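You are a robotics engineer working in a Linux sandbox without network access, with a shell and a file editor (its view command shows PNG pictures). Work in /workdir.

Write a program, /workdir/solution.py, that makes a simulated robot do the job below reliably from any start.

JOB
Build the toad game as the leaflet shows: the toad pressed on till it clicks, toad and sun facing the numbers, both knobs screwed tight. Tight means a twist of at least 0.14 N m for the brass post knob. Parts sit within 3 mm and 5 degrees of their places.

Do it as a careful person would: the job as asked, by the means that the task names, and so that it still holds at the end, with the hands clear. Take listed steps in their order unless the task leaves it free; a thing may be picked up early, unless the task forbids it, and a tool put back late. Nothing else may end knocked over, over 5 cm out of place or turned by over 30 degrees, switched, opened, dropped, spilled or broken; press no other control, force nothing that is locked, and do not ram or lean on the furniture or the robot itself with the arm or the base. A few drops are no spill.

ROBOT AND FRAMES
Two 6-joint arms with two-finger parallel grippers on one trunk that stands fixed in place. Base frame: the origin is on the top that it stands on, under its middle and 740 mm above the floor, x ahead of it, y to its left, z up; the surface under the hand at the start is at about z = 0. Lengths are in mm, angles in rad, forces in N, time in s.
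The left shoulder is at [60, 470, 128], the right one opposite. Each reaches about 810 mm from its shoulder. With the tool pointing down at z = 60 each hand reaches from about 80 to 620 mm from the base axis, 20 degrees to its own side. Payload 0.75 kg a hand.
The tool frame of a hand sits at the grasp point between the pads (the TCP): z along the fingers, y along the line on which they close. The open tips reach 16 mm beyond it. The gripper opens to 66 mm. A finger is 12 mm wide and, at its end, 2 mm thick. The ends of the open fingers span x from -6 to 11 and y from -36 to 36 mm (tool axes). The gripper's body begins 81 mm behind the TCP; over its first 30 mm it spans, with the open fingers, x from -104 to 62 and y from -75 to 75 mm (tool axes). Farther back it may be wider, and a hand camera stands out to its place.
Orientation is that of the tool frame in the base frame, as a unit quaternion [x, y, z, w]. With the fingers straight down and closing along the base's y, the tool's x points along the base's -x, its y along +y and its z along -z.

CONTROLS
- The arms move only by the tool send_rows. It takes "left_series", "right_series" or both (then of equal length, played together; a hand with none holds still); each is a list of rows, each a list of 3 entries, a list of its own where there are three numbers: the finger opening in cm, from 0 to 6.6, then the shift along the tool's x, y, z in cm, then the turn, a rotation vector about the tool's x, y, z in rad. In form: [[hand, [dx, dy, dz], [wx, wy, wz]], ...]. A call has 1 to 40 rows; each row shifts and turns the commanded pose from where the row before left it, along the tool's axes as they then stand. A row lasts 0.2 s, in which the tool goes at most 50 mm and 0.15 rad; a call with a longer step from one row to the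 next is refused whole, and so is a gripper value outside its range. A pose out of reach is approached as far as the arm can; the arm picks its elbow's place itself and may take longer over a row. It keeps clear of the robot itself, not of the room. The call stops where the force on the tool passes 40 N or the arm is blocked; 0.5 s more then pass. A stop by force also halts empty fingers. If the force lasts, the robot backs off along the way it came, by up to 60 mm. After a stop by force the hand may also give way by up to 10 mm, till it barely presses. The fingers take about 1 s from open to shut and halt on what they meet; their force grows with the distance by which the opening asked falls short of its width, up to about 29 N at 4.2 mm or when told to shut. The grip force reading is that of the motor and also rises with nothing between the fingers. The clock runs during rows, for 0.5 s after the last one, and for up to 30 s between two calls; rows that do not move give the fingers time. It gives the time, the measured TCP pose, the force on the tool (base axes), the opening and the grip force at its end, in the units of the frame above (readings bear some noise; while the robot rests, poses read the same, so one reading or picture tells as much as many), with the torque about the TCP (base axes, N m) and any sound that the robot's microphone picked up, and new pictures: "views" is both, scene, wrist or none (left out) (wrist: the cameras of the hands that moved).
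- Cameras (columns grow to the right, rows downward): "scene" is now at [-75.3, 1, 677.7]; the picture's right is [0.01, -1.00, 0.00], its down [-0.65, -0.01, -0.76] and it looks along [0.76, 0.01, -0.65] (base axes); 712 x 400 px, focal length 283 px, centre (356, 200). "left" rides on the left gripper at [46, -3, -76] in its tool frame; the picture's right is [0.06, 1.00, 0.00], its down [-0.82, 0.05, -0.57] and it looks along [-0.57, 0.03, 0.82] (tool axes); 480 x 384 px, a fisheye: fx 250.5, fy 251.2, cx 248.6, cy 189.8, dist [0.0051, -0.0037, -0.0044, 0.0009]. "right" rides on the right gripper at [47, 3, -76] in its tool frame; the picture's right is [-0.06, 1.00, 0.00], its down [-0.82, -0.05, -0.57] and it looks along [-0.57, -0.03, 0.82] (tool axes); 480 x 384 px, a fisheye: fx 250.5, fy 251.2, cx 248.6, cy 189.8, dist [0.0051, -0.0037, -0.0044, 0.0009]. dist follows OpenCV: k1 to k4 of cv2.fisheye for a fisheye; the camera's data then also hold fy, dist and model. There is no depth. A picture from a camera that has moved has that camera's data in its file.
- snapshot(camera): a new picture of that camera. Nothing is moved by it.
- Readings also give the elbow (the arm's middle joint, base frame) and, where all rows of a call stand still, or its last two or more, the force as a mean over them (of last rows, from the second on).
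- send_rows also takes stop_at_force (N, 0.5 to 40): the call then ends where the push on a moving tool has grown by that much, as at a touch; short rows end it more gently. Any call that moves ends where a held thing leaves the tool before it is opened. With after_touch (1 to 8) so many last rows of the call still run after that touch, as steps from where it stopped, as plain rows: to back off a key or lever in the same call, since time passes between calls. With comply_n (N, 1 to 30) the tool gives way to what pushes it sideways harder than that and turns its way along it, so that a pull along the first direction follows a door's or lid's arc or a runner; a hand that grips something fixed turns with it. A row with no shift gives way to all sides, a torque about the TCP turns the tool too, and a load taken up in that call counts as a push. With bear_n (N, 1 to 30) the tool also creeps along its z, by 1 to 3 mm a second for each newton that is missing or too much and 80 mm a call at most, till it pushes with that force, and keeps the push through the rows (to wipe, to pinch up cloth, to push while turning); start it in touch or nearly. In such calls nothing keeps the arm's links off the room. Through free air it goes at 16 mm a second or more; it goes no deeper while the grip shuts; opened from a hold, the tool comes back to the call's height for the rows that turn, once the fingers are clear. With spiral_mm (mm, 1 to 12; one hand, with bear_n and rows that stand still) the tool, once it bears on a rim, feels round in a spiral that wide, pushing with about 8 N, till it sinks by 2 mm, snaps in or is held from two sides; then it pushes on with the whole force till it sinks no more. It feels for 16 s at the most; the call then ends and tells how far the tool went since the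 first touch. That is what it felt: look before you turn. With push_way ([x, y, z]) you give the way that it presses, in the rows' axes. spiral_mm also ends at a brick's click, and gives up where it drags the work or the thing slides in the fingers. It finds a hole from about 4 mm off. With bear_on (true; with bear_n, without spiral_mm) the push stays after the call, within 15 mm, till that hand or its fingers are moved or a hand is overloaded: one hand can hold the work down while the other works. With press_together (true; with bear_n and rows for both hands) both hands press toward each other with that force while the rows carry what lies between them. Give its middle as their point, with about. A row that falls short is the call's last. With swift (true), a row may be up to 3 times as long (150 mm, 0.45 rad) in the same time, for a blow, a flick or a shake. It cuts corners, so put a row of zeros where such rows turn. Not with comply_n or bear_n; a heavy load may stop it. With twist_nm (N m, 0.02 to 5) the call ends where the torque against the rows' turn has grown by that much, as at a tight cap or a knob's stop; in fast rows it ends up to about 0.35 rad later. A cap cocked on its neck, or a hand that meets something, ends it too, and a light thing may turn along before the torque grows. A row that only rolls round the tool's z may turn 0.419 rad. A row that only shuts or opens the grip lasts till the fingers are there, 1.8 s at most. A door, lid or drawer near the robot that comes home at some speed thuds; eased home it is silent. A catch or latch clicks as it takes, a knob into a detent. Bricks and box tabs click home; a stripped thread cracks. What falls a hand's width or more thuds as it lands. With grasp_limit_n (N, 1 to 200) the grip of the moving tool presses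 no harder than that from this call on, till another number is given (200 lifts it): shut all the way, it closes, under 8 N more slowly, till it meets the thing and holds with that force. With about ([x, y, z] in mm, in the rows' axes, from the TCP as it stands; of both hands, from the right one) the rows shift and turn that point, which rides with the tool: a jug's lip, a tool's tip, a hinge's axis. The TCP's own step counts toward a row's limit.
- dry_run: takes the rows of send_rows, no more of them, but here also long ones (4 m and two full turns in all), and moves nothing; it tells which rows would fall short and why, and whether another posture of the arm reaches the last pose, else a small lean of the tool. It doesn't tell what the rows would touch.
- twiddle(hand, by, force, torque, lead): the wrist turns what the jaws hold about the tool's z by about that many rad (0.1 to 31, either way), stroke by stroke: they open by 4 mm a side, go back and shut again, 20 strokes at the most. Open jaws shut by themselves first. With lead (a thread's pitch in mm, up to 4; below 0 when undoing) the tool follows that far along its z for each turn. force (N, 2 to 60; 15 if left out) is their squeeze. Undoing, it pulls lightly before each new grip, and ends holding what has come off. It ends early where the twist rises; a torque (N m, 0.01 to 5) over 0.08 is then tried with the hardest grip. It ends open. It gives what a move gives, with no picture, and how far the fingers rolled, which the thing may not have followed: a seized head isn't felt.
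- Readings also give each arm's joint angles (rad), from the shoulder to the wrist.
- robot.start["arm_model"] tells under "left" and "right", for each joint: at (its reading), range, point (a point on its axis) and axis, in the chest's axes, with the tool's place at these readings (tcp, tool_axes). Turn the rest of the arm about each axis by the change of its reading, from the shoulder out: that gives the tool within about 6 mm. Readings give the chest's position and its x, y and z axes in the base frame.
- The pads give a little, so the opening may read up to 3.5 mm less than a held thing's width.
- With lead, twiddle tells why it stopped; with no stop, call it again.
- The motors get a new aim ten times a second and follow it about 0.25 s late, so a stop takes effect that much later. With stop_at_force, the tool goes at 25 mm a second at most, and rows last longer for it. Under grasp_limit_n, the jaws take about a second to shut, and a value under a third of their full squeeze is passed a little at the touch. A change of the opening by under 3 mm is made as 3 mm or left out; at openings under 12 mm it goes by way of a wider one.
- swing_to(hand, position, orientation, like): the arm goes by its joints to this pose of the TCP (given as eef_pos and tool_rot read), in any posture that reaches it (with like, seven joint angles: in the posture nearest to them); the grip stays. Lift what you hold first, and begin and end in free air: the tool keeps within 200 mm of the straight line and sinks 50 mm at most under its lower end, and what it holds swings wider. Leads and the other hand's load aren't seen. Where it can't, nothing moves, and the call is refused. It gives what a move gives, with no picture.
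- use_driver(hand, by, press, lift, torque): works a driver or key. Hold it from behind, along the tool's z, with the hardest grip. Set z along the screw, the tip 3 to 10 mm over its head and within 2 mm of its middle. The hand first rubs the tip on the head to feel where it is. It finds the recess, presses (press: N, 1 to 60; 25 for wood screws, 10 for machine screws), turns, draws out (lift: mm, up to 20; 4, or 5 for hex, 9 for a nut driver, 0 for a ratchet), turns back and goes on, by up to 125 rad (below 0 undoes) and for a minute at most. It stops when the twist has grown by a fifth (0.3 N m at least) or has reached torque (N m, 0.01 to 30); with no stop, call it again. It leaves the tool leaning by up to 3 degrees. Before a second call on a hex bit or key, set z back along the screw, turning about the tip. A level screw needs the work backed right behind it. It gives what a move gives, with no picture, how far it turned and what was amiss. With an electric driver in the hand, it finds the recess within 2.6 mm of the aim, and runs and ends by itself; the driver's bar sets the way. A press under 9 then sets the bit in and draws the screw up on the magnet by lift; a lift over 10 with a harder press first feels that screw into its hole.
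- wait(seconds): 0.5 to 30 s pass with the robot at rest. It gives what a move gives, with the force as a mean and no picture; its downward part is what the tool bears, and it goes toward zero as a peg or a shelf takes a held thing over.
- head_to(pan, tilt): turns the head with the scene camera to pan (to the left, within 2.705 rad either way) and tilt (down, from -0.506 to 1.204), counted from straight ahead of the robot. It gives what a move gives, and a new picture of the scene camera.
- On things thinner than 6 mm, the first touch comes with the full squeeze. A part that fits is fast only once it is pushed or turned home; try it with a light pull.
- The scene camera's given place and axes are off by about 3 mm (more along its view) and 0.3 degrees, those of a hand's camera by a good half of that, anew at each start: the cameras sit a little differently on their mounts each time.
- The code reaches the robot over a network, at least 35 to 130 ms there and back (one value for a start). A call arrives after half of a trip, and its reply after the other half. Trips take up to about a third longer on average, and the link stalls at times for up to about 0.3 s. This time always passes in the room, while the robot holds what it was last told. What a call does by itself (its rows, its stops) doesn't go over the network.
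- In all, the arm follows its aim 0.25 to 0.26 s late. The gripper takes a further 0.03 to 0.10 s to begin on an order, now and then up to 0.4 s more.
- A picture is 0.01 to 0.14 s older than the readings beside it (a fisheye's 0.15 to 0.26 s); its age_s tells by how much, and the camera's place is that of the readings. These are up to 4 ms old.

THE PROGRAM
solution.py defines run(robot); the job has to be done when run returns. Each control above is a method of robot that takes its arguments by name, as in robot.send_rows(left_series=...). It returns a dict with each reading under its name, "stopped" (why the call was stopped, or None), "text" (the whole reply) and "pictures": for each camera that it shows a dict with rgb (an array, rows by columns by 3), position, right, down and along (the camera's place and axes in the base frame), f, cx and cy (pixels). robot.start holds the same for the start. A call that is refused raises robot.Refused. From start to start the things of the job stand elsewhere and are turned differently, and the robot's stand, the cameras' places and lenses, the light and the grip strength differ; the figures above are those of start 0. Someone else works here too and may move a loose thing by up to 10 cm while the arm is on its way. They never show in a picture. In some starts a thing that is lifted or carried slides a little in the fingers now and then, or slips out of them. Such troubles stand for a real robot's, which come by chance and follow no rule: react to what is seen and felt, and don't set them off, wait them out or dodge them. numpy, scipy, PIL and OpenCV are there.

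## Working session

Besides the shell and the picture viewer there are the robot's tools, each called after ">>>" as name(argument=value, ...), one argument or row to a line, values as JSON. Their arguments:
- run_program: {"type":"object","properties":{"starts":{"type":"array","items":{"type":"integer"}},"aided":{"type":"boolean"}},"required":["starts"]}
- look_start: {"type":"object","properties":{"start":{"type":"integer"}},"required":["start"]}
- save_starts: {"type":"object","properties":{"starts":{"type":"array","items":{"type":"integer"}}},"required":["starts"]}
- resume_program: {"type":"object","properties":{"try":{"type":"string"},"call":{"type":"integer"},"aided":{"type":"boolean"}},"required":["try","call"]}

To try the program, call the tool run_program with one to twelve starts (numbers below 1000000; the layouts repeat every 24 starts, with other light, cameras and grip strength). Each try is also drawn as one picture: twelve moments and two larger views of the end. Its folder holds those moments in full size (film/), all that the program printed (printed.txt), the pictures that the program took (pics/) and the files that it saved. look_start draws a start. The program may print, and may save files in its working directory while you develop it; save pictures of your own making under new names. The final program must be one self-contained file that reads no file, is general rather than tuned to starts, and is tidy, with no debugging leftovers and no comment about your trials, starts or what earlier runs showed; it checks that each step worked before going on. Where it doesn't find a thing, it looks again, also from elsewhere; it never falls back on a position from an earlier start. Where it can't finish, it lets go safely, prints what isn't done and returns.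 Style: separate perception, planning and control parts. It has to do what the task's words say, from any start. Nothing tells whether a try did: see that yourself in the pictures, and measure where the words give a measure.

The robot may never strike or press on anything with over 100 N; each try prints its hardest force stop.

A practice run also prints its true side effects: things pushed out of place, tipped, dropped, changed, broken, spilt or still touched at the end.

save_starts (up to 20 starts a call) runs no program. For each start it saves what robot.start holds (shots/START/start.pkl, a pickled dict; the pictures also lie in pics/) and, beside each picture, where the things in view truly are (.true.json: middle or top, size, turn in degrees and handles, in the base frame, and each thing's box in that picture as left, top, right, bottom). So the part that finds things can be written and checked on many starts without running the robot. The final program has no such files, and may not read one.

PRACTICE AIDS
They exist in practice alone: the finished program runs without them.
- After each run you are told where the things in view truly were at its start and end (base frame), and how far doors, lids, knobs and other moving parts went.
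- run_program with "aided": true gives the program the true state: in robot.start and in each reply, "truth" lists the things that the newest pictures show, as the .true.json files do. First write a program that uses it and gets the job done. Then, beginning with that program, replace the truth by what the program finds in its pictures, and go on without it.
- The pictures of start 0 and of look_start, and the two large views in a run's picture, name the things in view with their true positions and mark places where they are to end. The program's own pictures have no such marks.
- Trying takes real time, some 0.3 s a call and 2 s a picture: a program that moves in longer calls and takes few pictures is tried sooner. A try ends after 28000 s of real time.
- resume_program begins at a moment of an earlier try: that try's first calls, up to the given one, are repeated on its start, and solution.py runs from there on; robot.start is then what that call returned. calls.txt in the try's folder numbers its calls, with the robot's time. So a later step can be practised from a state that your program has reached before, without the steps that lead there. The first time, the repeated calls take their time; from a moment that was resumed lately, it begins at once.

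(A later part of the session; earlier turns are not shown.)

```bash
cd /workdir; wc -l src/*.py tools/*.py; cat src/a_geometry.py src/b_models.py
```

```text
   283 src/a_geometry.py
   199 src/b_models.py
   364 src/c_vision.py
   258 src/d_scene.py
   149 src/e_kinematics.py
   158 src/f_planner.py
   225 src/g_routes.py
   239 src/h_station.py
   297 src/i_job.py
     5 tools/build.py
    17 tools/crop.py
    48 tools/dev.py
   120 tools/hook.py
    33 tools/kin.py
    10 tools/m1.py
    29 tools/m2.py
    14 tools/m3.py
    27 tools/m4.py
    13 tools/m5.py
     9 tools/m6.py
    24 tools/m7.py
    15 tools/m8.py
     5 tools/mm.py
    16 tools/mont.py
    70 tools/mv.py
   250 tools/old_geometry.py
   204 tools/old_vision.py
    15 tools/plot.py
     7 tools/t1.py
     9 tools/t10.py
    13 tools/t11.py
    21 tools/t12.py
    51 tools/t13.py
    12 tools/t14.py
    20 tools/t15.py
    22 tools/t16.py
    28 tools/t17.py
    14 tools/t18.py
    13 tools/t19.py
    16 tools/t2.py
     7 tools/t20.py
     9 tools/t21.py
     9 tools/t22.py
    13 tools/t23.py
    11 tools/t24.py
     9 tools/t3.py
    13 tools/t4.py
     4 tools/t5.py
    29 tools/t6.py
    25 tools/t7.py
    11 tools/t8.py
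    31 tools/t9.py
    13 tools/tab.py
    10 tools/x_drag.py
    17 tools/x_err.py
     9 tools/x_fit.py
    13 tools/x_fric.py
    27 tools/x_model.py
    11 tools/x_survey.py
  3593 total
import collections
import copy
import functools
import itertools
import math

import cv2
import numpy as np
from scipy import ndimage
from scipy.spatial import ConvexHull
from scipy.spatial.distance import cdist
from scipy.spatial.transform import Rotation


class Trouble(Exception):
    """Something did not work as planned."""


# =============================================================================
# GEOMETRY: poses are 4 x 4 matrices, lengths are mm, angles rad
# =============================================================================
DEG = math.pi / 180
EX, EY, EZ = np.eye(3)


def unit(v):
    v = np.asarray(v, float)
    return v / np.maximum(np.linalg.norm(v, axis=-1, keepdims=True), 1e-12)


def norm(v):
    return float(np.linalg.norm(v))


def wrap(angle, period=2 * math.pi):
    return (angle + period / 2) % period - period / 2


def pose(rotation=None, position=None):
    T = np.eye(4)
    if rotation is not None:
        T[:3, :3] = rotation
    if position is not None:
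        T[:3, 3] = position
    return T


def shift(x=0.0, y=0.0, z=0.0):
    return pose(position=(x, y, z))


def rotation(vector):
    return cv2.Rodrigues(np.asarray(vector, float).reshape(3, 1))[0]


def rotvec(R):
    return Rotation.from_matrix(R[:3, :3]).as_rotvec()


def turn(axis, angle):
    """The pose that turns about a unit axis; a stack of them for a row of angles."""
    angle, cross = np.asarray(angle, float)[..., None, None], np.zeros((4, 4))
    cross[:3, :3] = np.cross(np.eye(3), axis)
    return np.eye(4) + np.sin(angle) * cross + (1 - np.cos(angle)) * (cross @ cross)


def slide(axis, distance):
    """The pose that shifts along an axis; a stack of them for a row of distances."""
    return np.eye(4) + np.asarray(distance, float)[..., None, None] * (pose(position=axis) - np.eye(4))


def combos(*factors):
    """All products of one pose from each factor, which is a pose or a stack of them."""
    poses = np.eye(4)[None]
    for factor in factors:
        poses = (poses[:, None] @ np.reshape(factor, (1, -1, 4, 4))).reshape(-1, 4, 4)
    return poses


def span(low, high, step):
    return np.arange(low, high + step / 100, step)


def turns(axis, step_deg, low_deg=0, high_deg=359):
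    return turn(axis, span(low_deg, high_deg, step_deg) * DEG)


def flat(x, y, yaw, z=0.0):
    """An upright pose."""
    return shift(x, y, z) @ turn(EZ, yaw)


def inv(T):
    back = np.array(T, float)
    back[..., :3, :3] = np.swapaxes(T[..., :3, :3], -1, -2)
    back[..., :3, 3:] = -back[..., :3, :3] @ T[..., :3, 3:]
    return back


def apply(T, points):
    """The points moved by a pose, or by each of a stack of poses."""
    return np.asarray(points, float) @ np.swapaxes(T[..., :3, :3], -1, -2) + (T[:, None, :3, 3] if T.ndim > 2 else T[:3, 3])


def moved(T, vector):
    """T shifted along the axes of the frame that it is given in."""
    return pose(position=vector) @ T


def yaw_of(T):
    return math.atan2(T[1, 0] - T[0, 1], T[0, 0] + T[1, 1])


def tilt_of(T):
    return math.acos(np.clip(T[2, 2], -1, 1))


def step_pose(step):
    """The pose of a small step: three shifts, then a rotation vector."""
    return pose(rotation(step[3:]), step[:3])


def step_between(A, B):
    """The step, in the axes of A, that leads from A to B."""
    D = inv(A) @ B
    return np.r_[D[:3, 3], rotvec(D)]


def blend(A, B, share):
    return A @ step_pose(step_between(A, B) * share)


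def gap_between(A, B):
    step = step_between(A, B)
    return norm(step[:3]), norm(step[3:])


class Solid:
    """A convex body, given by its corners in the frame `place`, in which its bounding box is taken too."""

    def __init__(self, corners, colour, place=np.eye(4), edges=True):
        low, high = np.min(corners, axis=0), np.max(corners, axis=0)
        self.box_pose, self.box_half = place @ pose(position=(low + high) / 2), (high - low) / 2
        self.corners = apply(place, corners)
        self.colour, self.has_edges = colour, edges
        self.hull = ConvexHull(self.corners)
        _, first = np.unique(self.hull.equations.round(4) + 0.0, axis=0, return_index=True)
        self.planes = self.hull.equations[first]
        self.centre = (self.corners.min(0) + self.corners.max(0)) / 2
        self.radius = np.linalg.norm(self.corners - self.centre, axis=1).max()

    def depth(self, points):
        """Below zero inside; outside, a lower bound of the distance."""
        return (points @ self.planes[:, :3].T + self.planes[:, 3]).max(-1)

    def creases(self):
        """Each edge as its two ends and the normals of its two faces."""
        hull = self.hull
        for i, others in enumerate(hull.neighbors):
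            for k, j in enumerate(others):
                a, b = hull.equations[i, :3], hull.equations[j, :3]
                if i < j and a @ b < 0.9999:
                    p, q = self.corners[np.delete(hull.simplices[i], k)]
                    yield p, q, a, b

    def skin(self, spacing):
        """Points spread evenly over the faces, with their normals."""
        a, b, c = self.corners[self.hull.simplices].transpose(1, 0, 2)
        area = np.cumsum(np.linalg.norm(np.cross(b - a, c - a), axis=1) / 2)
        k = np.arange(int(area[-1] / spacing ** 2) + 1)
        face = np.searchsorted(area, (k + 0.5) / len(k) * area[-1])
        u, v = np.sqrt((0.5 + k * 0.7548777) % 1)[:, None], ((0.5 + k * 0.5698403) % 1)[:, None]
        return (1 - u) * a[face] + u * (1 - v) * b[face] + u * v * c[face], self.hull.equations[face, :3]

    def crossing(self, eye, rays):
        """Where the rays eye + t * ray enter and leave."""
        slope = rays @ self.planes[:, :3].T
        height = eye @ self.planes[:, :3].T + self.planes[:, 3]
        t = -height / np.where(np.abs(slope) < 1e-9, 1e-9, slope)
        entering = slope <= -1e-9
        return np.where(entering, t, -np.inf).max(1), np.where(entering, np.inf, t).min(1)


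def box(xs, ys, zs, colour, **options):
    return Solid(list(itertools.product(xs, ys, zs)), colour, **options)


def prism(outline, ys, colour, **options):
    """A convex outline in x and z, drawn out along y."""
    return Solid([(x, y, z) for x, z in outline for y in ys], colour, **options)


def ring(radius, sides):
    angles = np.arange(sides) * 2 * math.pi / sides
    return radius * np.c_[np.cos(angles), np.sin(angles)]


def lathe(profile, colour, place=np.eye(4), sides=24, stretch=1.0, **options):
    """A convex body of revolution about z; the profile lists radius and height."""
    corners = [(x, y, z) for radius, z in profile for x, y in ring(radius, sides)]
    return Solid(np.multiply(corners, stretch), colour, place, **options)


def ellipsoid(radii, colour, place):
    profile = [(math.cos(a), math.sin(a)) for a in np.linspace(-1.35, 1.35, 8)]
    return lathe(profile, colour, place, sides=16, stretch=np.multiply(radii, 1.012))


class Shape:
    """A thing made of convex solids, with the points that vision and planning work on.

    Edge points have a direction and two face normals; a soft edge shows only as an outline.
    Holes are round and go through along z: x, y, radius, bottom, top.
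    """

    def __init__(self, solids, spacing=2.0, holes=(), symmetries=()):
        self.solids, self.holes, self.spacing = solids, holes, spacing
        self.symmetries = [np.eye(4), *symmetries]
        self.corners = np.vstack([solid.corners for solid in solids])
        self.low, self.high = self.corners.min(0), self.corners.max(0)
        self.centre = (self.low + self.high) / 2
        self.radius = np.linalg.norm(self.corners - self.centre, axis=1).max()
        self.box_poses = np.array([solid.box_pose for solid in solids])
        self.box_halves = np.array([solid.box_half for solid in solids])
        self._sample_edges()
        self._sample_skin()

    def depth(self, points):
        depth = np.min([solid.depth(points) for solid in self.solids], axis=0)
        for x, y, radius, _, _ in self.holes:
            depth = np.maximum(depth, radius - np.hypot(points[:, 0] - x, points[:, 1] - y))
        return depth

    def _sample_edges(self):
        rows = [np.zeros((0, 13))]
        for solid in self.solids:
            for p, q, a, b in solid.creases() if solid.has_edges else ():
                count = max(1, round(norm(q - p) / self.spacing))
                along = (np.arange(count)[:, None] + 0.5) / count
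                rest = np.r_[unit(q - p), a, b, norm(q - p) / count]
                rows.append(np.c_[p + along * (q - p), np.tile(rest, (count, 1))])
        rows = np.vstack(rows)
        point, a, b = rows[:, :3], rows[:, 6:9], rows[:, 9:12]
        across = unit(a - b)
        beside_a, beside_b = (self.depth(point + 0.1 * n + 0.2 * side * across) < 0 for n, side in ((a, 1), (b, -1)))
        beyond = self.depth(point + 0.15 * unit(a + b)) < 0
        free = ~beside_a & ~beside_b & ~beyond
        inner = beyond & (beside_a != beside_b)
        rows[inner & beside_a, 6:9] = rows[inner & beside_a, 9:12]
        rows[inner & beside_b, 9:12] = rows[inner & beside_b, 6:9]
        soft = np.sum(a * b, axis=1) > math.cos(35 * DEG)
        rows = np.c_[rows, soft & free][free | inner]
        for x, y, radius, _, top in self.holes:
            out = np.c_[ring(1, round(6.3 * radius / self.spacing)), np.zeros(round(6.3 * radius / self.spacing))]
            rest = np.tile([self.spacing, 0], (len(out), 1))
            rows = np.vstack([rows, np.c_[out * radius + (x, y, top), np.cross(EZ, out), np.tile(EZ, (len(out), 1)), -out, rest]])
        self.point, self.direction, self.normal_a, self.normal_b = (rows[:, k:k + 3] for k in (0, 3, 6, 9))
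        self.length, self.soft = rows[:, 12], rows[:, 13] > 0

    def _sample_skin(self):
        parts = [(*solid.skin(2 * self.spacing), solid.colour) for solid in self.solids]
        points, normals = np.vstack([p[0] for p in parts]), np.vstack([p[1] for p in parts])
        colours = np.concatenate([[p[2]] * len(p[0]) for p in parts])
        outer = (self.depth(points + 0.2 * normals) > 0) & (self.depth(points - 0.2 * normals) < 0)
        self.skin, self.skin_normal, self.skin_colour = points[outer], normals[outer], colours[outer]

    def hit(self, eye, rays):
        """The least t at which each ray eye + t * ray meets the shape; inf where it misses."""
        nearest = np.full(len(rays), np.inf)
        ways = unit(rays)

        def passing(body, index):
            offset = body.centre - eye
            return index[offset @ offset - np.maximum(ways[index] @ offset, 0) ** 2 < body.radius ** 2]

        close = passing(self, np.arange(len(rays)))
        for solid in self.solids if len(close) else ():
            near = passing(solid, close)
            if len(near):
                enter, leave = solid.crossing(eye, rays[near])
                met = (enter < leave) & (leave > 0)
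                nearest[near[met]] = np.minimum(nearest[near[met]], enter[met])
        return nearest
# =============================================================================
# MODELS: each thing stands on z = 0 of its own frame; the game's front is -y
# =============================================================================
SIGNS = (1, -1)
HALF_TURN = turn(EZ, math.pi)
FLOOR_Z, LEDGE_Z, WALL_Z, POST_Z, STUD_Z = 10.0, 58.0, 66.0, 106.0, 117.0
TRAY_Z, RIM_Z, DECK_REST_Z, WHEEL_HUB_Z = 5.0, 12.0, 23.0, 10.8
POSTS = [np.array([122.0 * a, 98.0 * b]) for a in SIGNS for b in SIGNS]
RACKS = {"sun board": (122,), "side board": (76, 30), "divider": (-16, -62)}


def cabinet_shape():
    def wood(xs, ys, zs, side=1):
        return box(np.multiply(xs, side), ys, zs, "wood")

    solids = [wood((-100, 100), (-78, 78), (0, FLOOR_Z)), wood((-134, 134), (86.2, 110), (0, WALL_Z)),
              wood((-110.2, 110.2), (78, 86.2), (0, LEDGE_Z)), wood((-110.2, 110.2), (-110, -78), (0, 30)),
              wood((-110.2, 110.2), (-110, -86.2), (LEDGE_Z, WALL_Z))]
    upper = (WALL_Z, POST_Z)
    for side in SIGNS:
        solids += [wood(*ranges, side) for ranges in (
            ((110.2, 134), (-110, 86.2), (0, WALL_Z)), ((100, 110.2), (-86.2, 78), (0, LEDGE_Z)),
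            ((110.2, 118.5), (86.2, 95.6), upper), ((125.5, 134), (86.2, 94), upper),
            ((117, 134), (94, 110), upper), ((110.2, 117), (102.6, 110), upper),
            ((110.2, 118.5), (-94, -86.2), upper), ((125.5, 134), (-94, -86.2), upper), ((110.2, 134), (-110, -94), upper))]
        for rib in ((26, 30.6), (39.6, 44)):
            solids += [wood(rib, (68.4, 78), (FLOOR_Z, 50), side), wood(rib, (-78, -68.4), (FLOOR_Z, 30), side)]
        solids.append(lathe([(2.8, POST_Z), (2.8, STUD_Z - 1.5), (1.8, STUD_Z - 0.5)], "brass", shift(124.6 * side, 101), sides=12))
    return Shape(solids, 2.5)


def deck_shape():
    peg = [(a * half, 30 + b * half, z) for a in SIGNS for b in SIGNS for half, z in ((7, 8), (7, 18.2), (5.7, 19.8))]
    solids = [box((-109, 109), (-85, 85), (0, 8), "green"), Solid(peg, "brass")]
    for side in SIGNS:
        solids += [lathe([(2.9, 8), (2.9, 15.8), (1.9, 17)], "brass", shift(x * side, -45), sides=12) for x in (44, 96)]
        xs = (21.5 * side, 25.5 * side)
        solids.append(box(xs, (-54, -36), (8, 23.2), "brass"))
        prong = ((3.1, 23.2), (9, 23.2), (9, 33.8), (5.9, 33.8), (3.1, 28.5))
        solids += [Solid([(x, y * half - 45, z) for x in xs for y, z in prong], "brass") for half in SIGNS]
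    holes = [(70 * a, 45 * b, 15.8, 0, 8) for a in SIGNS for b in SIGNS] + [(0, -45, 17.7, 0, 8)]
    return Shape(solids, 2.0, holes)


def board_shape(length, height, colour, dome=None, prints=()):
    solids = [box((-length / 2, length / 2), (-3, 3), (0, height), colour), *prints]
    if dome:
        outline = [(dome[0] * math.cos(a), height + dome[1] * math.sin(a)) for a in np.linspace(0, math.pi, 25)]
        solids.append(prism(outline, (-3, 3), colour))
    return Shape(solids, 2.0, symmetries=() if prints else [HALF_TURN])


def toad_shape():
    def lump(radii, centre, pitch_deg=0, colour="brass"):
        return ellipsoid(radii, colour, shift(*centre) @ turn(EX, pitch_deg * DEG))

    solids = [lathe([(22.6, 0), (22.6, 15.7)], "brass", sides=32), lump((17.4, 21.6, 13.6), (0, 3.1, 28.9), -34),
              lump((15.6, 12.7, 5.8), (0, -15, 47.2), -29), lump((14.4, 9.1, 4.8), (0, -19.8, 33.9), 19),
              lump((12, 8.9, 4.9), (0, -17, 41.4), colour="dark")]
    for side in SIGNS:
        solids += [lump((5.9, 12.2, 6.4), (16.9 * side, 7, 19.9)), lump((4.5, 4.5, 10.4), (11.7 * side, -12.8, 22)),
                   lump((4.3, 3.9, 4.2), (9.7 * side, -10.7, 52.2))]
    return Shape(solids, 2.0)


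def wheel_shape():
    hub = shift(z=WHEEL_HUB_Z)
    solids = [lathe([(2.2, -31), (2.2, 31)], "chrome", hub @ turn(EY, math.pi / 2), sides=12)]
    solids += [box((-18.9, 18.9), (-13.9, 13.9), (-1.4, 1.4), "yellow", place=hub @ turn(EX, side * math.pi / 4)) for side in SIGNS]
    rolls = combos(hub, turns(EX, 90), inv(hub), turns(EZ, 180))
    return Shape(solids, 1.5, symmetries=rolls[1:])


def bridge_shape():
    solids = [lathe([(7.35, 0), (7.35, 12.8)], "chrome", shift(26 * side), sides=16) for side in SIGNS]
    angles = np.linspace(0, math.pi, 17)
    for a, b in zip(angles, angles[1:]):
        outline = [((27.6 + k) * math.cos(t), 12.1 + (22.9 + k) * math.sin(t)) for t in (a, b) for k in (-1.6, 1.6)]
        solids.append(prism(outline, (-5.9, 5.9), "chrome"))
    return Shape(solids, 1.5, symmetries=[HALF_TURN])


def knob_shape():
    dome = [(12.6 * math.cos(a), 12.1 + 6.6 * math.sin(a)) for a in np.linspace(0, 1.35, 5)]
    solids = [lathe([(12.9, 2.5), (12.9, 12.1)], "brass"), lathe(dome, "brass"), lathe([(9.4, 0), (9.4, 2.5)], "brass")]
    return Shape(solids, 1.5, symmetries=turns(EZ, 15)[1:])


def tray_shape(extras):
    def outline(inset):
        return [(a * 116 + (14 - inset) * math.cos(t), b * 136 + (14 - inset) * math.sin(t))
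                for k, (a, b) in enumerate(((1, 1), (-1, 1), (-1, -1), (1, -1))) for t in (k + np.linspace(0, 1, 3)) * math.pi / 2]

    outer, inner = outline(0), outline(3)
    solids = [Solid([(x, y, z) for x, y in inner for z in (0, TRAY_Z)], "grey", edges=False)]
    for k in range(len(outer)):
        solids.append(Solid([(*rim[j], z) for rim in (outer, inner) for j in (k - 1, k) for z in (0, RIM_Z)], "grey"))
    return Shape(solids + extras, 4.0)


def leaflet_shape():
    solids = [box((-210, 210), (-96, 96), (0, 1.5), "paper"),
              box((-210, 210), (-1, 1), (0, 302), "paper", place=shift(0, -92, 2) @ turn(EX, -29.6 * DEG))]
    for side in SIGNS:
        strut = [(126 * side + t, y, z) for t in SIGNS for y, z in ((-88, 1.5), (84, 1.5), (28, 208))]
        solids.append(Solid(strut, "paper"))
    return Shape(solids, 6.0)


def finger_solids(opening):
    """Both fingers in the tool frame."""
    def inner(z):
        return 0.1 * (14 - z)

    sections = ((14, (1, 11.3), 1.3), (-15, (-9, 17.6), 9), (-40, (-17.8, 22.6), 14.5), (-57, (-23, 22.6), 16))
    blade = [(x, inner(z) + t, z) for z, xs, thickness in sections for x in xs for t in (0, thickness)]
    lobe = [(20.5 + x, inner(z - 52) + t, z - 52) for x, z in ring(9.3, 12) for t in (0, 16.5)]
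    root = [(x, y, z) for x in (-16, 21.4) for z in (-80, -58) for y in (inner(z), 25)]
    return [Solid(np.add(corners, (0, opening / 2, 0)) * (1, side, 1), "dark", edges=corners is blade)
            for corners in (blade, lobe, root) for side in SIGNS]


@functools.cache
def hand_shape(opening):
    body = [((-22, 28), (-72, 72), (-112, -80)), ((-30, 24), (-30, 30), (-225, -112)), ((-104, -30), (-23, 23), (-148, -104))]
    return Shape(finger_solids(opening) + [box(*ranges, "dark", edges=False) for ranges in body], 3.0)


SUN = lathe([(18.5, 3), (18.5, 3.05)], "yellow", shift(z=57.5) @ turn(EX, math.pi / 2))
LUGS = [box((54 * a, 66 * a), (y + 3.6 * b, y + 9.6 * b), (TRAY_Z, 19), "pale")
        for ys in RACKS.values() for y in ys for a in SIGNS for b in SIGNS]
SHAPES = {
    "cabinet": cabinet_shape(), "deck": deck_shape(), "toad": toad_shape(), "wheel": wheel_shape(),
    "bridge": bridge_shape(), "knob": knob_shape(), "leaflet": leaflet_shape(),
    "divider": board_shape(154, 46, "pale"), "side board": board_shape(186, 40, "red", (50, 14)),
    "sun board": board_shape(232, 40, "cream", (72, 66), [SUN]),
    "board tray": tray_shape(LUGS), "deck tray": tray_shape([]),
}
SHAPES["full board tray"] = tray_shape([Solid(solid.corners, solid.colour, shift(0, y, TRAY_Z)) for kind, ys in RACKS.items()
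                                        for y in ys for solid in SHAPES[kind].solids if solid is not SUN])

# The leaflet's steps in their order: the part, what it goes on, its places there, and the heights over them at which it may catch.
Step = collections.namedtuple("Step", "kind base places lips")
STEPS = [
    Step("divider", "cabinet", [flat(35 * side, 0, math.pi / 2, FLOOR_Z) for side in SIGNS], (48, 20)),
    Step("deck", "cabinet", [shift(z=LEDGE_Z)], (48, 8)),
    Step("toad", "deck", [shift(0, 30, 8)], (12,)),
    Step("wheel", "deck", [shift(0, -45, 14.8)], (19,)),
    Step("bridge", "deck", [shift(70 * side, -45, 8) for side in SIGNS], (9,)),
    Step("sun board", "cabinet", [shift(0, 99.1, WALL_Z)], (40,)),
    Step("side board", "cabinet", [flat(122 * side, 0, math.pi / 2, WALL_Z) for side in SIGNS], (40,)),
    Step("knob", "cabinet", [shift(124.6 * side, 101, POST_Z) for side in SIGNS], (11,)),
]

UPPER_ARM_SHAPE = Shape([box((-24, 24), (-24, 24), (0, 300), "dark", edges=False), box((-30, 90), (-42, 42), (265, 335), "dark", edges=False)], 30)
FOREARM_SHAPE = Shape([box((-half, half), (-half, half), zs, "dark", edges=False) for half, zs in ((38, (0, 80)), (24, (80, 190)), (38, (190, 330)))], 30)
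OPEN, PAD = 66.0, np.array([3.0, 0.0, 8.0])
UPPER_ARM, FOREARM, HAND = (60.0, 0.0, 300.0), 300.0, 199.7
JOINT_AXES = (EZ, EY, EY, EZ, EY, EZ)
JOINT_LOW = np.array([-2.9, -1.7, 0.6, -2.9, 0.2, -2.92])
JOINT_HIGH = np.array([2.9, 1.15, 2.95, 2.9, 2.1, 2.92])
JOINT_WEIGHT = np.array([550.0, 500.0, 400.0, 200.0, 220.0, 110.0])


class Linkage:
    """The kinematics of one arm; all methods take stacks of joint vectors or poses too."""

    def __init__(self, shoulder):
        self.shoulder = np.asarray(shoulder, float)
        mirror = -np.sign(shoulder[1])
        self.signs = np.array([mirror, 1, 1, mirror, 1, mirror])
        self.lengths = [pose(position=p) for p in (shoulder, 0 * EZ, UPPER_ARM, FOREARM * EZ, 0 * EZ, 0 * EZ)]

    def frames(self, q):
        T, frames = np.eye(4), []
        for k, axis in enumerate(JOINT_AXES):
            T = T @ self.lengths[k] @ turn(axis, self.signs[k] * q[..., k])
            frames.append(T)
        return frames + [T @ shift(z=HAND)]

    def tool(self, q):
        return self.frames(q)[-1]

    def joints(self, T, limited=True):
        """The elbow-up joint angles for tool poses; nan where there are none."""
        R = T[..., :3, :3]
        wrist = T[..., :3, 3] - HAND * R[..., 2] - self.shoulder
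        upper, knee = norm(UPPER_ARM), math.atan2(UPPER_ARM[0], UPPER_ARM[2])
        cosine = (np.sum(wrist ** 2, axis=-1) - upper ** 2 - FOREARM ** 2) / (2 * upper * FOREARM)
        bend = np.arccos(np.clip(cosine, -1, 1))
        heading = np.arctan2(wrist[..., 1], wrist[..., 0])
        lean = (np.arctan2(np.hypot(wrist[..., 0], wrist[..., 1]), wrist[..., 2])
                - np.arctan2(FOREARM * np.sin(bend), upper + FOREARM * np.cos(bend)))
        M = (turn(EY, -lean - bend) @ turn(EZ, -heading))[..., :3, :3] @ R
        q = self.signs * np.stack([heading, lean - knee, bend + knee, np.arctan2(M[..., 1, 2], M[..., 0, 2]),
                                   np.arccos(np.clip(M[..., 2, 2], -1, 1)), np.arctan2(M[..., 2, 1], -M[..., 2, 0])], axis=-1)
        if limited:
            q[np.any((q < JOINT_LOW) | (q > JOINT_HIGH), axis=-1)] = np.nan
        return q
```

```bash
cd /workdir; cat src/c_vision.py
```

```text
# =============================================================================
# PERCEPTION: pictures, and models fitted to their edges and colours
# =============================================================================
# Ranges of log(red / green), log(blue / green) and log(green), each taken relative to the table top.
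COLOURS = {
    "wood": ((0.11, 0.62), (-0.6, 0.15), (-4.0, -0.25)), "pale": ((0.06, 0.5), (-0.6, -0.04), (-2.0, 0.4)),
    "red": ((0.5, 2.5), (-0.6, 0.35), (-4.0, 0.0)), "green": ((-1.2, -0.25), (-0.5, 0.15), (-3.0, 0.3)),
    "brass": ((-0.1, 0.45), (-3.0, -0.33), (-2.5, 0.5)), "yellow": ((-0.1, 0.3), (-3.0, -0.38), (-1.6, 0.5)),
    "cream": ((-0.06, 0.12), (-0.25, 0.06), (-1.1, 0.5)), "grey": ((-0.2, 0.0), (0.07, 0.32), (-1.2, 0.2)),
    "chrome": ((-0.25, 0.13), (-0.17, 0.4), (-2.2, 1.5)),
}


class Picture:
    """One picture with its lens; points are given in the camera's frame (right, down, along)."""

    def __init__(self, data):
        self.rgb = np.asarray(data["rgb"])
        self.height, self.width = self.rgb.shape[:2]
        self.focal = np.array([data["f"], data.get("fy", data["f"])], float)
        self.middle = np.array([data["cx"], data["cy"]], float) - 0.5
        self.lens = np.asarray(data["dist"], float) if data.get("model") == "fisheye" else None
        axes = Rotation.from_matrix(np.c_[data["right"], data["down"], data["along"]]).as_matrix()
        self.reported = pose(axes, data["position"])
        tone = np.sqrt(self.rgb.astype(np.float32) / 255 + 0.02)
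        self.tone = cv2.GaussianBlur(tone, (0, 0), 0.6)
        self.white = np.array([190.0, 172.0, 140.0])
        self._maps = {}

    def colour_map(self, colour):
        """How well each pixel fits a colour, from 0 to 1."""
        if colour not in self._maps:
            red, green, blue = np.log((cv2.GaussianBlur(self.rgb.astype(np.float32), (0, 0), 0.7) + 2) / self.white).T
            fits = [np.clip(0.5 + np.minimum(value - low, high - value) / fade, 0, 1)
                    for value, (low, high), fade in zip((red - green, blue - green, green), COLOURS[colour], (0.08, 0.1, 0.3))]
            fits += [self.standing_out().T] if colour == "chrome" else []
            self._maps[colour] = np.ascontiguousarray(np.prod(fits, axis=0).T, np.float32)
        return self._maps[colour]

    def standing_out(self):
        """How far each pixel differs from the ground round it, from 0 to 1."""
        tone = np.minimum(250 * self.tone, 255).astype(np.uint8)
        differences = [250 * self.tone - 0.5 - cv2.medianBlur(tone, size) for size in (31, 71)]
        contrast = np.max([np.abs(d).mean(2) + 2 * np.abs(d[..., 0] - d[..., 2]) for d in differences], axis=0)
        return cv2.GaussianBlur(np.clip((contrast - 8) / 14, 0, 1), (0, 0), 0.8)

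    def edge_maps(self, blur):
        """For eight directions, by how much each pixel is more of an edge than its surroundings."""
        if blur not in self._maps:
            smooth = cv2.GaussianBlur(self.tone, (0, 0), 0.6)
            gx, gy = (cv2.Sobel(smooth, cv2.CV_32F, dx, 1 - dx, scale=1 / 8) for dx in (1, 0))
            xx, xy, yy = (gx * gx).mean(2), (gx * gy).mean(2), (gy * gy).mean(2)
            angle, strength = 0.5 * np.arctan2(2 * xy, xx - yy), (xx + yy) / (xx + yy + 0.015 ** 2)
            layers = [(strength * np.cos(angle - k * math.pi / 8) ** 8).astype(np.float32) for k in range(8)]
            self._maps[blur] = np.array([cv2.GaussianBlur(a, (0, 0), blur) - cv2.GaussianBlur(a, (0, 0), 3 * blur + 2) for a in layers]) * blur
        return self._maps[blur]

    def _bend(self, angle):
        k, square = self.lens, angle * angle
        return angle * (1 + square * (k[0] + square * (k[1] + square * (k[2] + square * k[3]))))

    def project(self, points):
        if self.lens is None:
            return points[..., :2] / np.maximum(points[..., 2:], 1.0) * self.focal + self.middle
        side = np.maximum(np.hypot(points[..., 0], points[..., 1]), 1e-9)
        bent = self._bend(np.minimum(np.arctan2(side, points[..., 2]), 1.7))
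        return points[..., :2] * (bent / side)[..., None] * self.focal + self.middle

    def rays(self, pixels):
        plane = (np.asarray(pixels, float) - self.middle) / self.focal
        if self.lens is None:
            return unit(np.concatenate([plane, np.ones_like(plane[..., :1])], axis=-1))
        bent = np.maximum(np.linalg.norm(plane, axis=-1, keepdims=True), 1e-9)
        angle = bent.copy()
        for _ in range(4):
            angle += bent - self._bend(angle)
        return np.concatenate([plane / bent * np.sin(angle), np.cos(angle)], axis=-1)

    def slopes(self, points):
        """How the pixels change with the points: n x 2 x 3."""
        here = self.project(points)
        return np.stack([(self.project(points + 0.01 * axis) - here) / 0.01 for axis in np.eye(3)], axis=-1)

    def grid(self, step):
        """Every so many pixels, as rows by columns by 2."""
        return np.stack(np.meshgrid(np.arange(0, self.width, step), np.arange(0, self.height, step)), axis=-1) + (step - 1) / 2

    def contains(self, pixels, margin=3):
        inside = np.all((pixels >= margin) & (pixels <= np.array([self.width, self.height]) - 1 - margin), axis=-1)
        if self.lens is None:
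            return inside
        return inside & (np.linalg.norm(pixels - self.middle, axis=-1) < 262 - margin)


def lookup(image, pixels):
    """The image at the pixels (... x 2), interpolated."""
    grid = pixels.reshape(-1, 2).astype(np.float32)
    count = len(grid)
    grid = np.resize(grid, (count // 512 + 1, 512, 2)) if count else np.zeros((1, 512, 2), np.float32)
    values = cv2.remap(image, grid, None, cv2.INTER_LINEAR, borderMode=cv2.BORDER_REPLICATE)
    return values.reshape(-1, *image.shape[2:])[:count].reshape(pixels.shape[:-1] + image.shape[2:])


class Link:
    """A pose that a fit may change; it is drawn back to its home."""

    def __init__(self, T):
        self.T, self.home = T.copy(), T.copy()
        self.covariance = np.zeros((6, 6))

    def set(self, T):
        self.T, self.home = T.copy(), T.copy()

    def accept(self, looseness):
        """Moves the home to where a fit has put the link, along the axes on which it is loose."""
        loose = np.r_[np.broadcast_to(looseness[0], 3) > 0.4, np.broadcast_to(looseness[1], 3) > 0.4]
        self.home = self.home @ step_pose(step_between(self.home, self.T) * loose)


def chain_pose(chain):
    return functools.reduce(np.matmul, [link.T for link in chain], np.eye(4))


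class Item:
    """A shape at the end of a chain of links."""

    def __init__(self, shape, chain):
        self.shape, self.chain = shape, list(chain)

    @property
    def T(self):
        return chain_pose(self.chain)


class View:
    """A picture, the links to its camera, the items that may show in it, where it is blind, and its loose links."""

    def __init__(self, picture, chain, items=(), blind=None, free=()):
        self.picture, self.chain, self.items, self.free = picture, list(chain), list(items), dict(free)
        self.blind = np.zeros((picture.height, picture.width), np.uint8) if blind is None else blind

    @property
    def T(self):
        return chain_pose(self.chain)

    def pixels(self, points):
        return self.picture.project(apply(inv(self.T), points))

    def first_hits(self, rays, items):
        """For rays from the camera (base axes), how many of their lengths away the nearest of some items lies."""
        eye, nearest = self.T[:3, 3], np.full(len(rays), np.inf)
        for item in items:
            back = inv(item.T)
            nearest = np.minimum(nearest, item.shape.hit(apply(back, eye), rays @ back[:3, :3].T))
        return nearest

    def in_sight(self, points):
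        """Which points of the base frame the picture shows."""
        local = apply(inv(self.T), points)
        pixels = self.picture.project(local)
        shown = self.picture.contains(pixels) & (local[:, 2] > 5) & (lookup(self.blind, pixels) == 0)
        rays = points[shown] - self.T[:3, 3]
        shown[shown] = self.first_hits(rays, self.items) > 1 - 0.6 / np.linalg.norm(rays, axis=1)
        return shown

    def shows_well(self, points):
        """Which points of the ground a small thing would be seen on, whole and from near enough."""
        near = np.linalg.norm(points - self.T[:3, 3], axis=1) < 1.5 * self.picture.focal[0]
        return near & self.in_sight(points + 4 * EZ) & self.in_sight(points + 30 * EZ)

    def depth_map(self, items, step=3):
        """How far each pixel sees among some items; 0 where the picture is blind."""
        grid = self.picture.grid(step)
        depth = self.first_hits(self.picture.rays(grid.reshape(-1, 2)) @ self.T[:3, :3].T, items).reshape(grid.shape[:2])
        depth = np.where(self.picture.contains(grid), depth, 0).repeat(step, 0).repeat(step, 1)
        return np.where(self.blind, 0, depth[:self.picture.height, :self.picture.width])

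    def others(self, item):
        return [other for other in self.items if other.chain[-1] is not item.chain[-1]]

    def room_for(self, item):
        """How far each pixel sees without an item; 0 where it shows another thing of the same shape."""
        others = self.others(item)
        twins = self.depth_map([other for other in others if other.shape is item.shape])
        return np.where(ndimage.minimum_filter(np.where(twins > 0, twins, np.inf), 5) < np.inf, 0, self.depth_map(others))

    def unexplained(self, item):
        """1 for each pixel, but 0 near the edges of things other than an item."""
        mask = np.ones(self.blind.shape, np.uint8)
        for other in self.others(item):
            index, shape = self.edges(other)[0], other.shape
            points = shape.point[index] + np.linspace(-0.4, 0.4, 5)[:, None, None] * shape.direction[index] * shape.length[index, None]
            pixels = self.pixels(apply(other.T, points.reshape(-1, 3)))
            column, row = np.round(pixels[self.picture.contains(pixels)]).astype(int).T
            mask[row, column] = 0
        return cv2.erode(mask, np.ones((3, 3), np.uint8))

    def edges(self, item):
        """The item's visible edge points: their index and the number of pixels that each stands for."""
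        shape = item.shape
        to_camera = inv(self.T) @ item.T
        sight = unit(inv(to_camera)[:3, 3] - shape.point)
        a, b = np.sum(sight * shape.normal_a, axis=1), np.sum(sight * shape.normal_b, axis=1)
        index = np.flatnonzero(np.where(shape.soft, a * b < 0, (a > 0) | (b > 0)))
        index = index[self.in_sight(apply(item.T, shape.point[index] + 0.1 * (shape.normal_a[index] + shape.normal_b[index])))]
        ends = [self.picture.project(apply(to_camera, shape.point[index] + k * shape.direction[index])) for k in (0, 1)]
        return index, np.linalg.norm(ends[1] - ends[0], axis=1) * shape.length[index]

    def colour_share(self, item):
        """How well the item's visible skin has its colours, and how many pixels it covers."""
        shape, T = item.shape, item.T
        stride = len(shape.skin) // 600 + 1
        skin, normal, colours = shape.skin[::stride], shape.skin_normal[::stride], shape.skin_colour[::stride]
        sight = apply(inv(T), self.T[:3, 3]) - skin
        facing = np.sum(unit(sight) * normal, axis=1)
        shown = (facing > 0.15) & np.isin(colours, list(COLOURS))
        shown[shown] = self.in_sight(apply(T, skin[shown] + 0.3 * normal[shown]))
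        area = stride * facing * (2 * shape.spacing * self.picture.focal[0]) ** 2 / np.sum(sight ** 2, axis=1)
        pixels = self.pixels(apply(T, skin))
        good = sum(area[mine] @ lookup(self.picture.colour_map(colour), pixels[mine])
                   for colour in set(colours[shown]) for mine in [shown & (colours == colour)])
        return good / max(area[shown].sum(), 1e-9), area[shown].sum()


class EdgeMatch:
    """The edges of a picture that lie near the edge points of one item."""
    CANDIDATES = 4

    def __init__(self, view, item):
        self.view, self.item = view, item
        self.index, self.extent = view.edges(item)
        self.points = item.shape.point[self.index]

    def seek(self, reach):
        view = self.view
        to_camera = inv(view.T) @ self.item.T
        self.origin = view.picture.project(apply(to_camera, self.points))
        tangent = unit(view.picture.project(apply(to_camera, self.points + self.item.shape.direction[self.index])) - self.origin)
        self.normal = np.c_[-tangent[:, 1], tangent[:, 0]]
        offsets = np.arange(-reach - 1.5, reach + 1.6, 0.5)
        line = self.origin[:, None] + offsets[:, None] * self.normal[:, None]
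        profile = sum(lookup(view.picture.tone, line + k * tangent[:, None]) for k in (-1.5, 0, 1.5)) / 3
        slope = np.sqrt(np.mean((profile[:, 2:] - profile[:, :-2]) ** 2, axis=2))
        before, here, after = slope[:, :-2], slope[:, 1:-1], slope[:, 2:]
        strength = np.where((here > before) & (here >= after), here, 0)
        place = offsets[2:-2] + 0.25 * (before - after) / np.minimum(before - 2 * here + after, -1e-9)
        best = np.argsort(-strength, axis=1)[:, :self.CANDIDATES]
        strength = np.take_along_axis(strength, best, 1)
        self.offset = np.where(strength > 0, np.take_along_axis(place, best, 1), 0)
        self.trust = strength ** 2 / (strength ** 2 + 0.012 ** 2) * np.sqrt(np.minimum(strength / 0.05, 1))

    def residuals(self, spread):
        """For each point: the way to the edge in pixels, how much it counts, and the point in the camera's frame."""
        local = apply(inv(self.view.T) @ self.item.T, self.points)
        misses = self.offset - np.sum((self.view.picture.project(local) - self.origin) * self.normal, axis=1)[:, None]
        shares = self.trust * np.exp(-0.5 * (misses / spread) ** 2)
        total = shares.sum(1)
        return (shares * misses).sum(1) / (total + 1e-9), total / (total + 0.15), local

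    def borne_out(self):
        """The length in pixels of the item's edges that the picture bears out."""
        return float(self.residuals(0.7)[1] @ self.extent) / 0.87


def link_slopes(chain, sign, world, pull, columns, jacobian):
    """Adds how the residuals change with each free link of a chain."""
    T = np.eye(4)
    for link in chain:
        T = T @ link.T
        if link in columns:
            rows = np.c_[pull @ T[:3, :3], np.cross(world - T[:3, 3], pull) @ T[:3, :3]]
            jacobian[:, columns[link]:columns[link] + 6] += sign * rows


COARSE_FIT, FINE_FIT = (4.0, 2.8, 1.8, 1.1, 0.7), (2.0, 1.1, 0.7)


def fit(sightings, free, spreads=FINE_FIT):
    """Moves the free links so that the items' edges meet those in the pictures.

    Sightings pair a view with an item; `free` tells for each link how far it may stray from its home,
    in mm and in degrees about its own axes. The spreads are the pixel tolerances of the rounds.
    """
    columns = {link: 6 * k for k, link in enumerate(free)}
    stiffness = np.concatenate([np.r_[np.broadcast_to(mm, 3), np.broadcast_to(deg, 3) * DEG] for mm, deg in free.values()]) ** -2.0
    for k, spread in enumerate(spreads):
        if k == 0 or spread == 1.1:
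            matches = [EdgeMatch(view, item) for view, item in sightings]
        for match in matches:
            match.seek(math.ceil(2.5 * spread))
        for _ in range(3):
            hessian = np.diag(stiffness)
            push = stiffness * np.concatenate([step_between(link.T, link.home) for link in free])
            for match in matches:
                if not len(match.points):
                    continue
                miss, share, local = match.residuals(spread)
                camera = match.view.T
                pull = np.einsum("ni,nij->nj", match.normal, match.view.picture.slopes(local)) @ camera[:3, :3].T
                jacobian = np.zeros((len(miss), len(push)))
                link_slopes(match.item.chain, 1, apply(camera, local), pull, columns, jacobian)
                link_slopes(match.view.chain, -1, apply(camera, local), pull, columns, jacobian)
                weighted = jacobian.T * (share * match.extent / (10 * spread ** 2))
                hessian += weighted @ jacobian
                push += weighted @ miss
            covariance = np.linalg.inv(hessian)
            step = covariance @ push
            for link, column in columns.items():
                link.T = link.T @ step_pose(step[column:column + 6])
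                link.covariance = covariance[column:column + 6, column:column + 6]
    return matches


def support(matches):
    """The share of the visible edges that the pictures bear out; little that is visible counts for little."""
    return sum(match.borne_out() for match in matches) / (sum(match.extent.sum() for match in matches) + 12)


def pose_scores(picture, depth, fresh, shape, poses, count, blur):
    """For poses of a shape in the camera's frame: the sums of its edge and colour fits, and of their weights."""
    def seen(points):
        local = apply(poses, points).astype(np.float32)
        pixels = picture.project(local)
        column = np.clip(pixels[..., 0] + 0.5, 0, picture.width - 1).astype(int)
        row = np.clip(pixels[..., 1] + 0.5, 0, picture.height - 1).astype(int)
        return local, pixels, row, column, (local[..., 2] > 5) & (np.linalg.norm(local, axis=-1) < depth[row, column] + 5)

    def facing(points, normals):
        return eyes @ normals.T - np.sum(points * normals, axis=1)

    eyes, random, sums = inv(poses)[:, :3, 3], np.random.default_rng(0), np.zeros((4, len(poses)))
    odds = shape.length * np.where(shape.soft, 0.5, 1)
    k = random.choice(len(odds), count * (4 if shape.soft.mean() > 0.5 else 1), p=odds / odds.sum())
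    local, pixels, row, column, shown = seen(shape.point[k])
    a, b = facing(shape.point[k], shape.normal_a[k]), facing(shape.point[k], shape.normal_b[k])
    weight = shown * np.where(shape.soft[k], 2.0 * (a * b < 0), (a > 0) | (b > 0))
    along = picture.project(local + shape.direction[k] @ np.swapaxes(poses[:, :3, :3], 1, 2)) - pixels
    layer = np.round(np.arctan2(along[..., 1], along[..., 0]) * 8 / math.pi + 4).astype(int) % 8
    sums[0], sums[1] = np.sum(weight * fresh[row, column] * picture.edge_maps(blur)[layer, row, column], axis=1), weight.sum(1)
    for colour in set(shape.skin_colour) & set(COLOURS):
        mine = np.flatnonzero(shape.skin_colour == colour)
        k = random.choice(mine, math.ceil(count * len(mine) / len(shape.skin)))
        _, _, row, column, shown = seen(shape.skin[k])
        weight = shown * np.maximum(facing(shape.skin[k], shape.skin_normal[k]), 0) / np.linalg.norm(eyes, axis=1)[:, None]
        sums[2] += np.sum(weight * picture.colour_map(colour)[row, column], axis=1)
        sums[3] += weight.sum(1)
    return sums


def best_poses(views, item, poses, keep, blur=1.6):
    """Those of many poses of an item that suit the views best, no two of them alike."""
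    shape = item.shape
    masks = [(view.room_for(item), view.unexplained(item) if shape.radius < 50 else view.blind == 0) for view in views]
    for count, survivors in ((24, len(poses) // 12 + 300), (90, 300), (400, 300)):
        sums = np.hstack([sum(pose_scores(view.picture, *mask, shape, inv(view.T) @ poses[k:k + 1500], count, blur)
                              for view, mask in zip(views, masks)) for k in range(0, len(poses), 1500)])
        scores = sums[0] / (sums[1] + 0.15 * count) + 0.8 * sums[2] / (sums[3] + 0.04 * count)
        poses = poses[np.argsort(-scores)[:survivors]]
    chosen, corners = [], np.array(list(itertools.product(*zip(shape.low, shape.high))))
    while len(poses) and len(chosen) < keep:
        chosen.append(poses[0])
        apart = np.min([np.linalg.norm(apply(poses, corners) - apply(poses[0] @ S, corners), axis=-1).max(1) for S in shape.symmetries], axis=0)
        poses = poses[apart > 5 + 0.08 * shape.radius]
    return chosen
```

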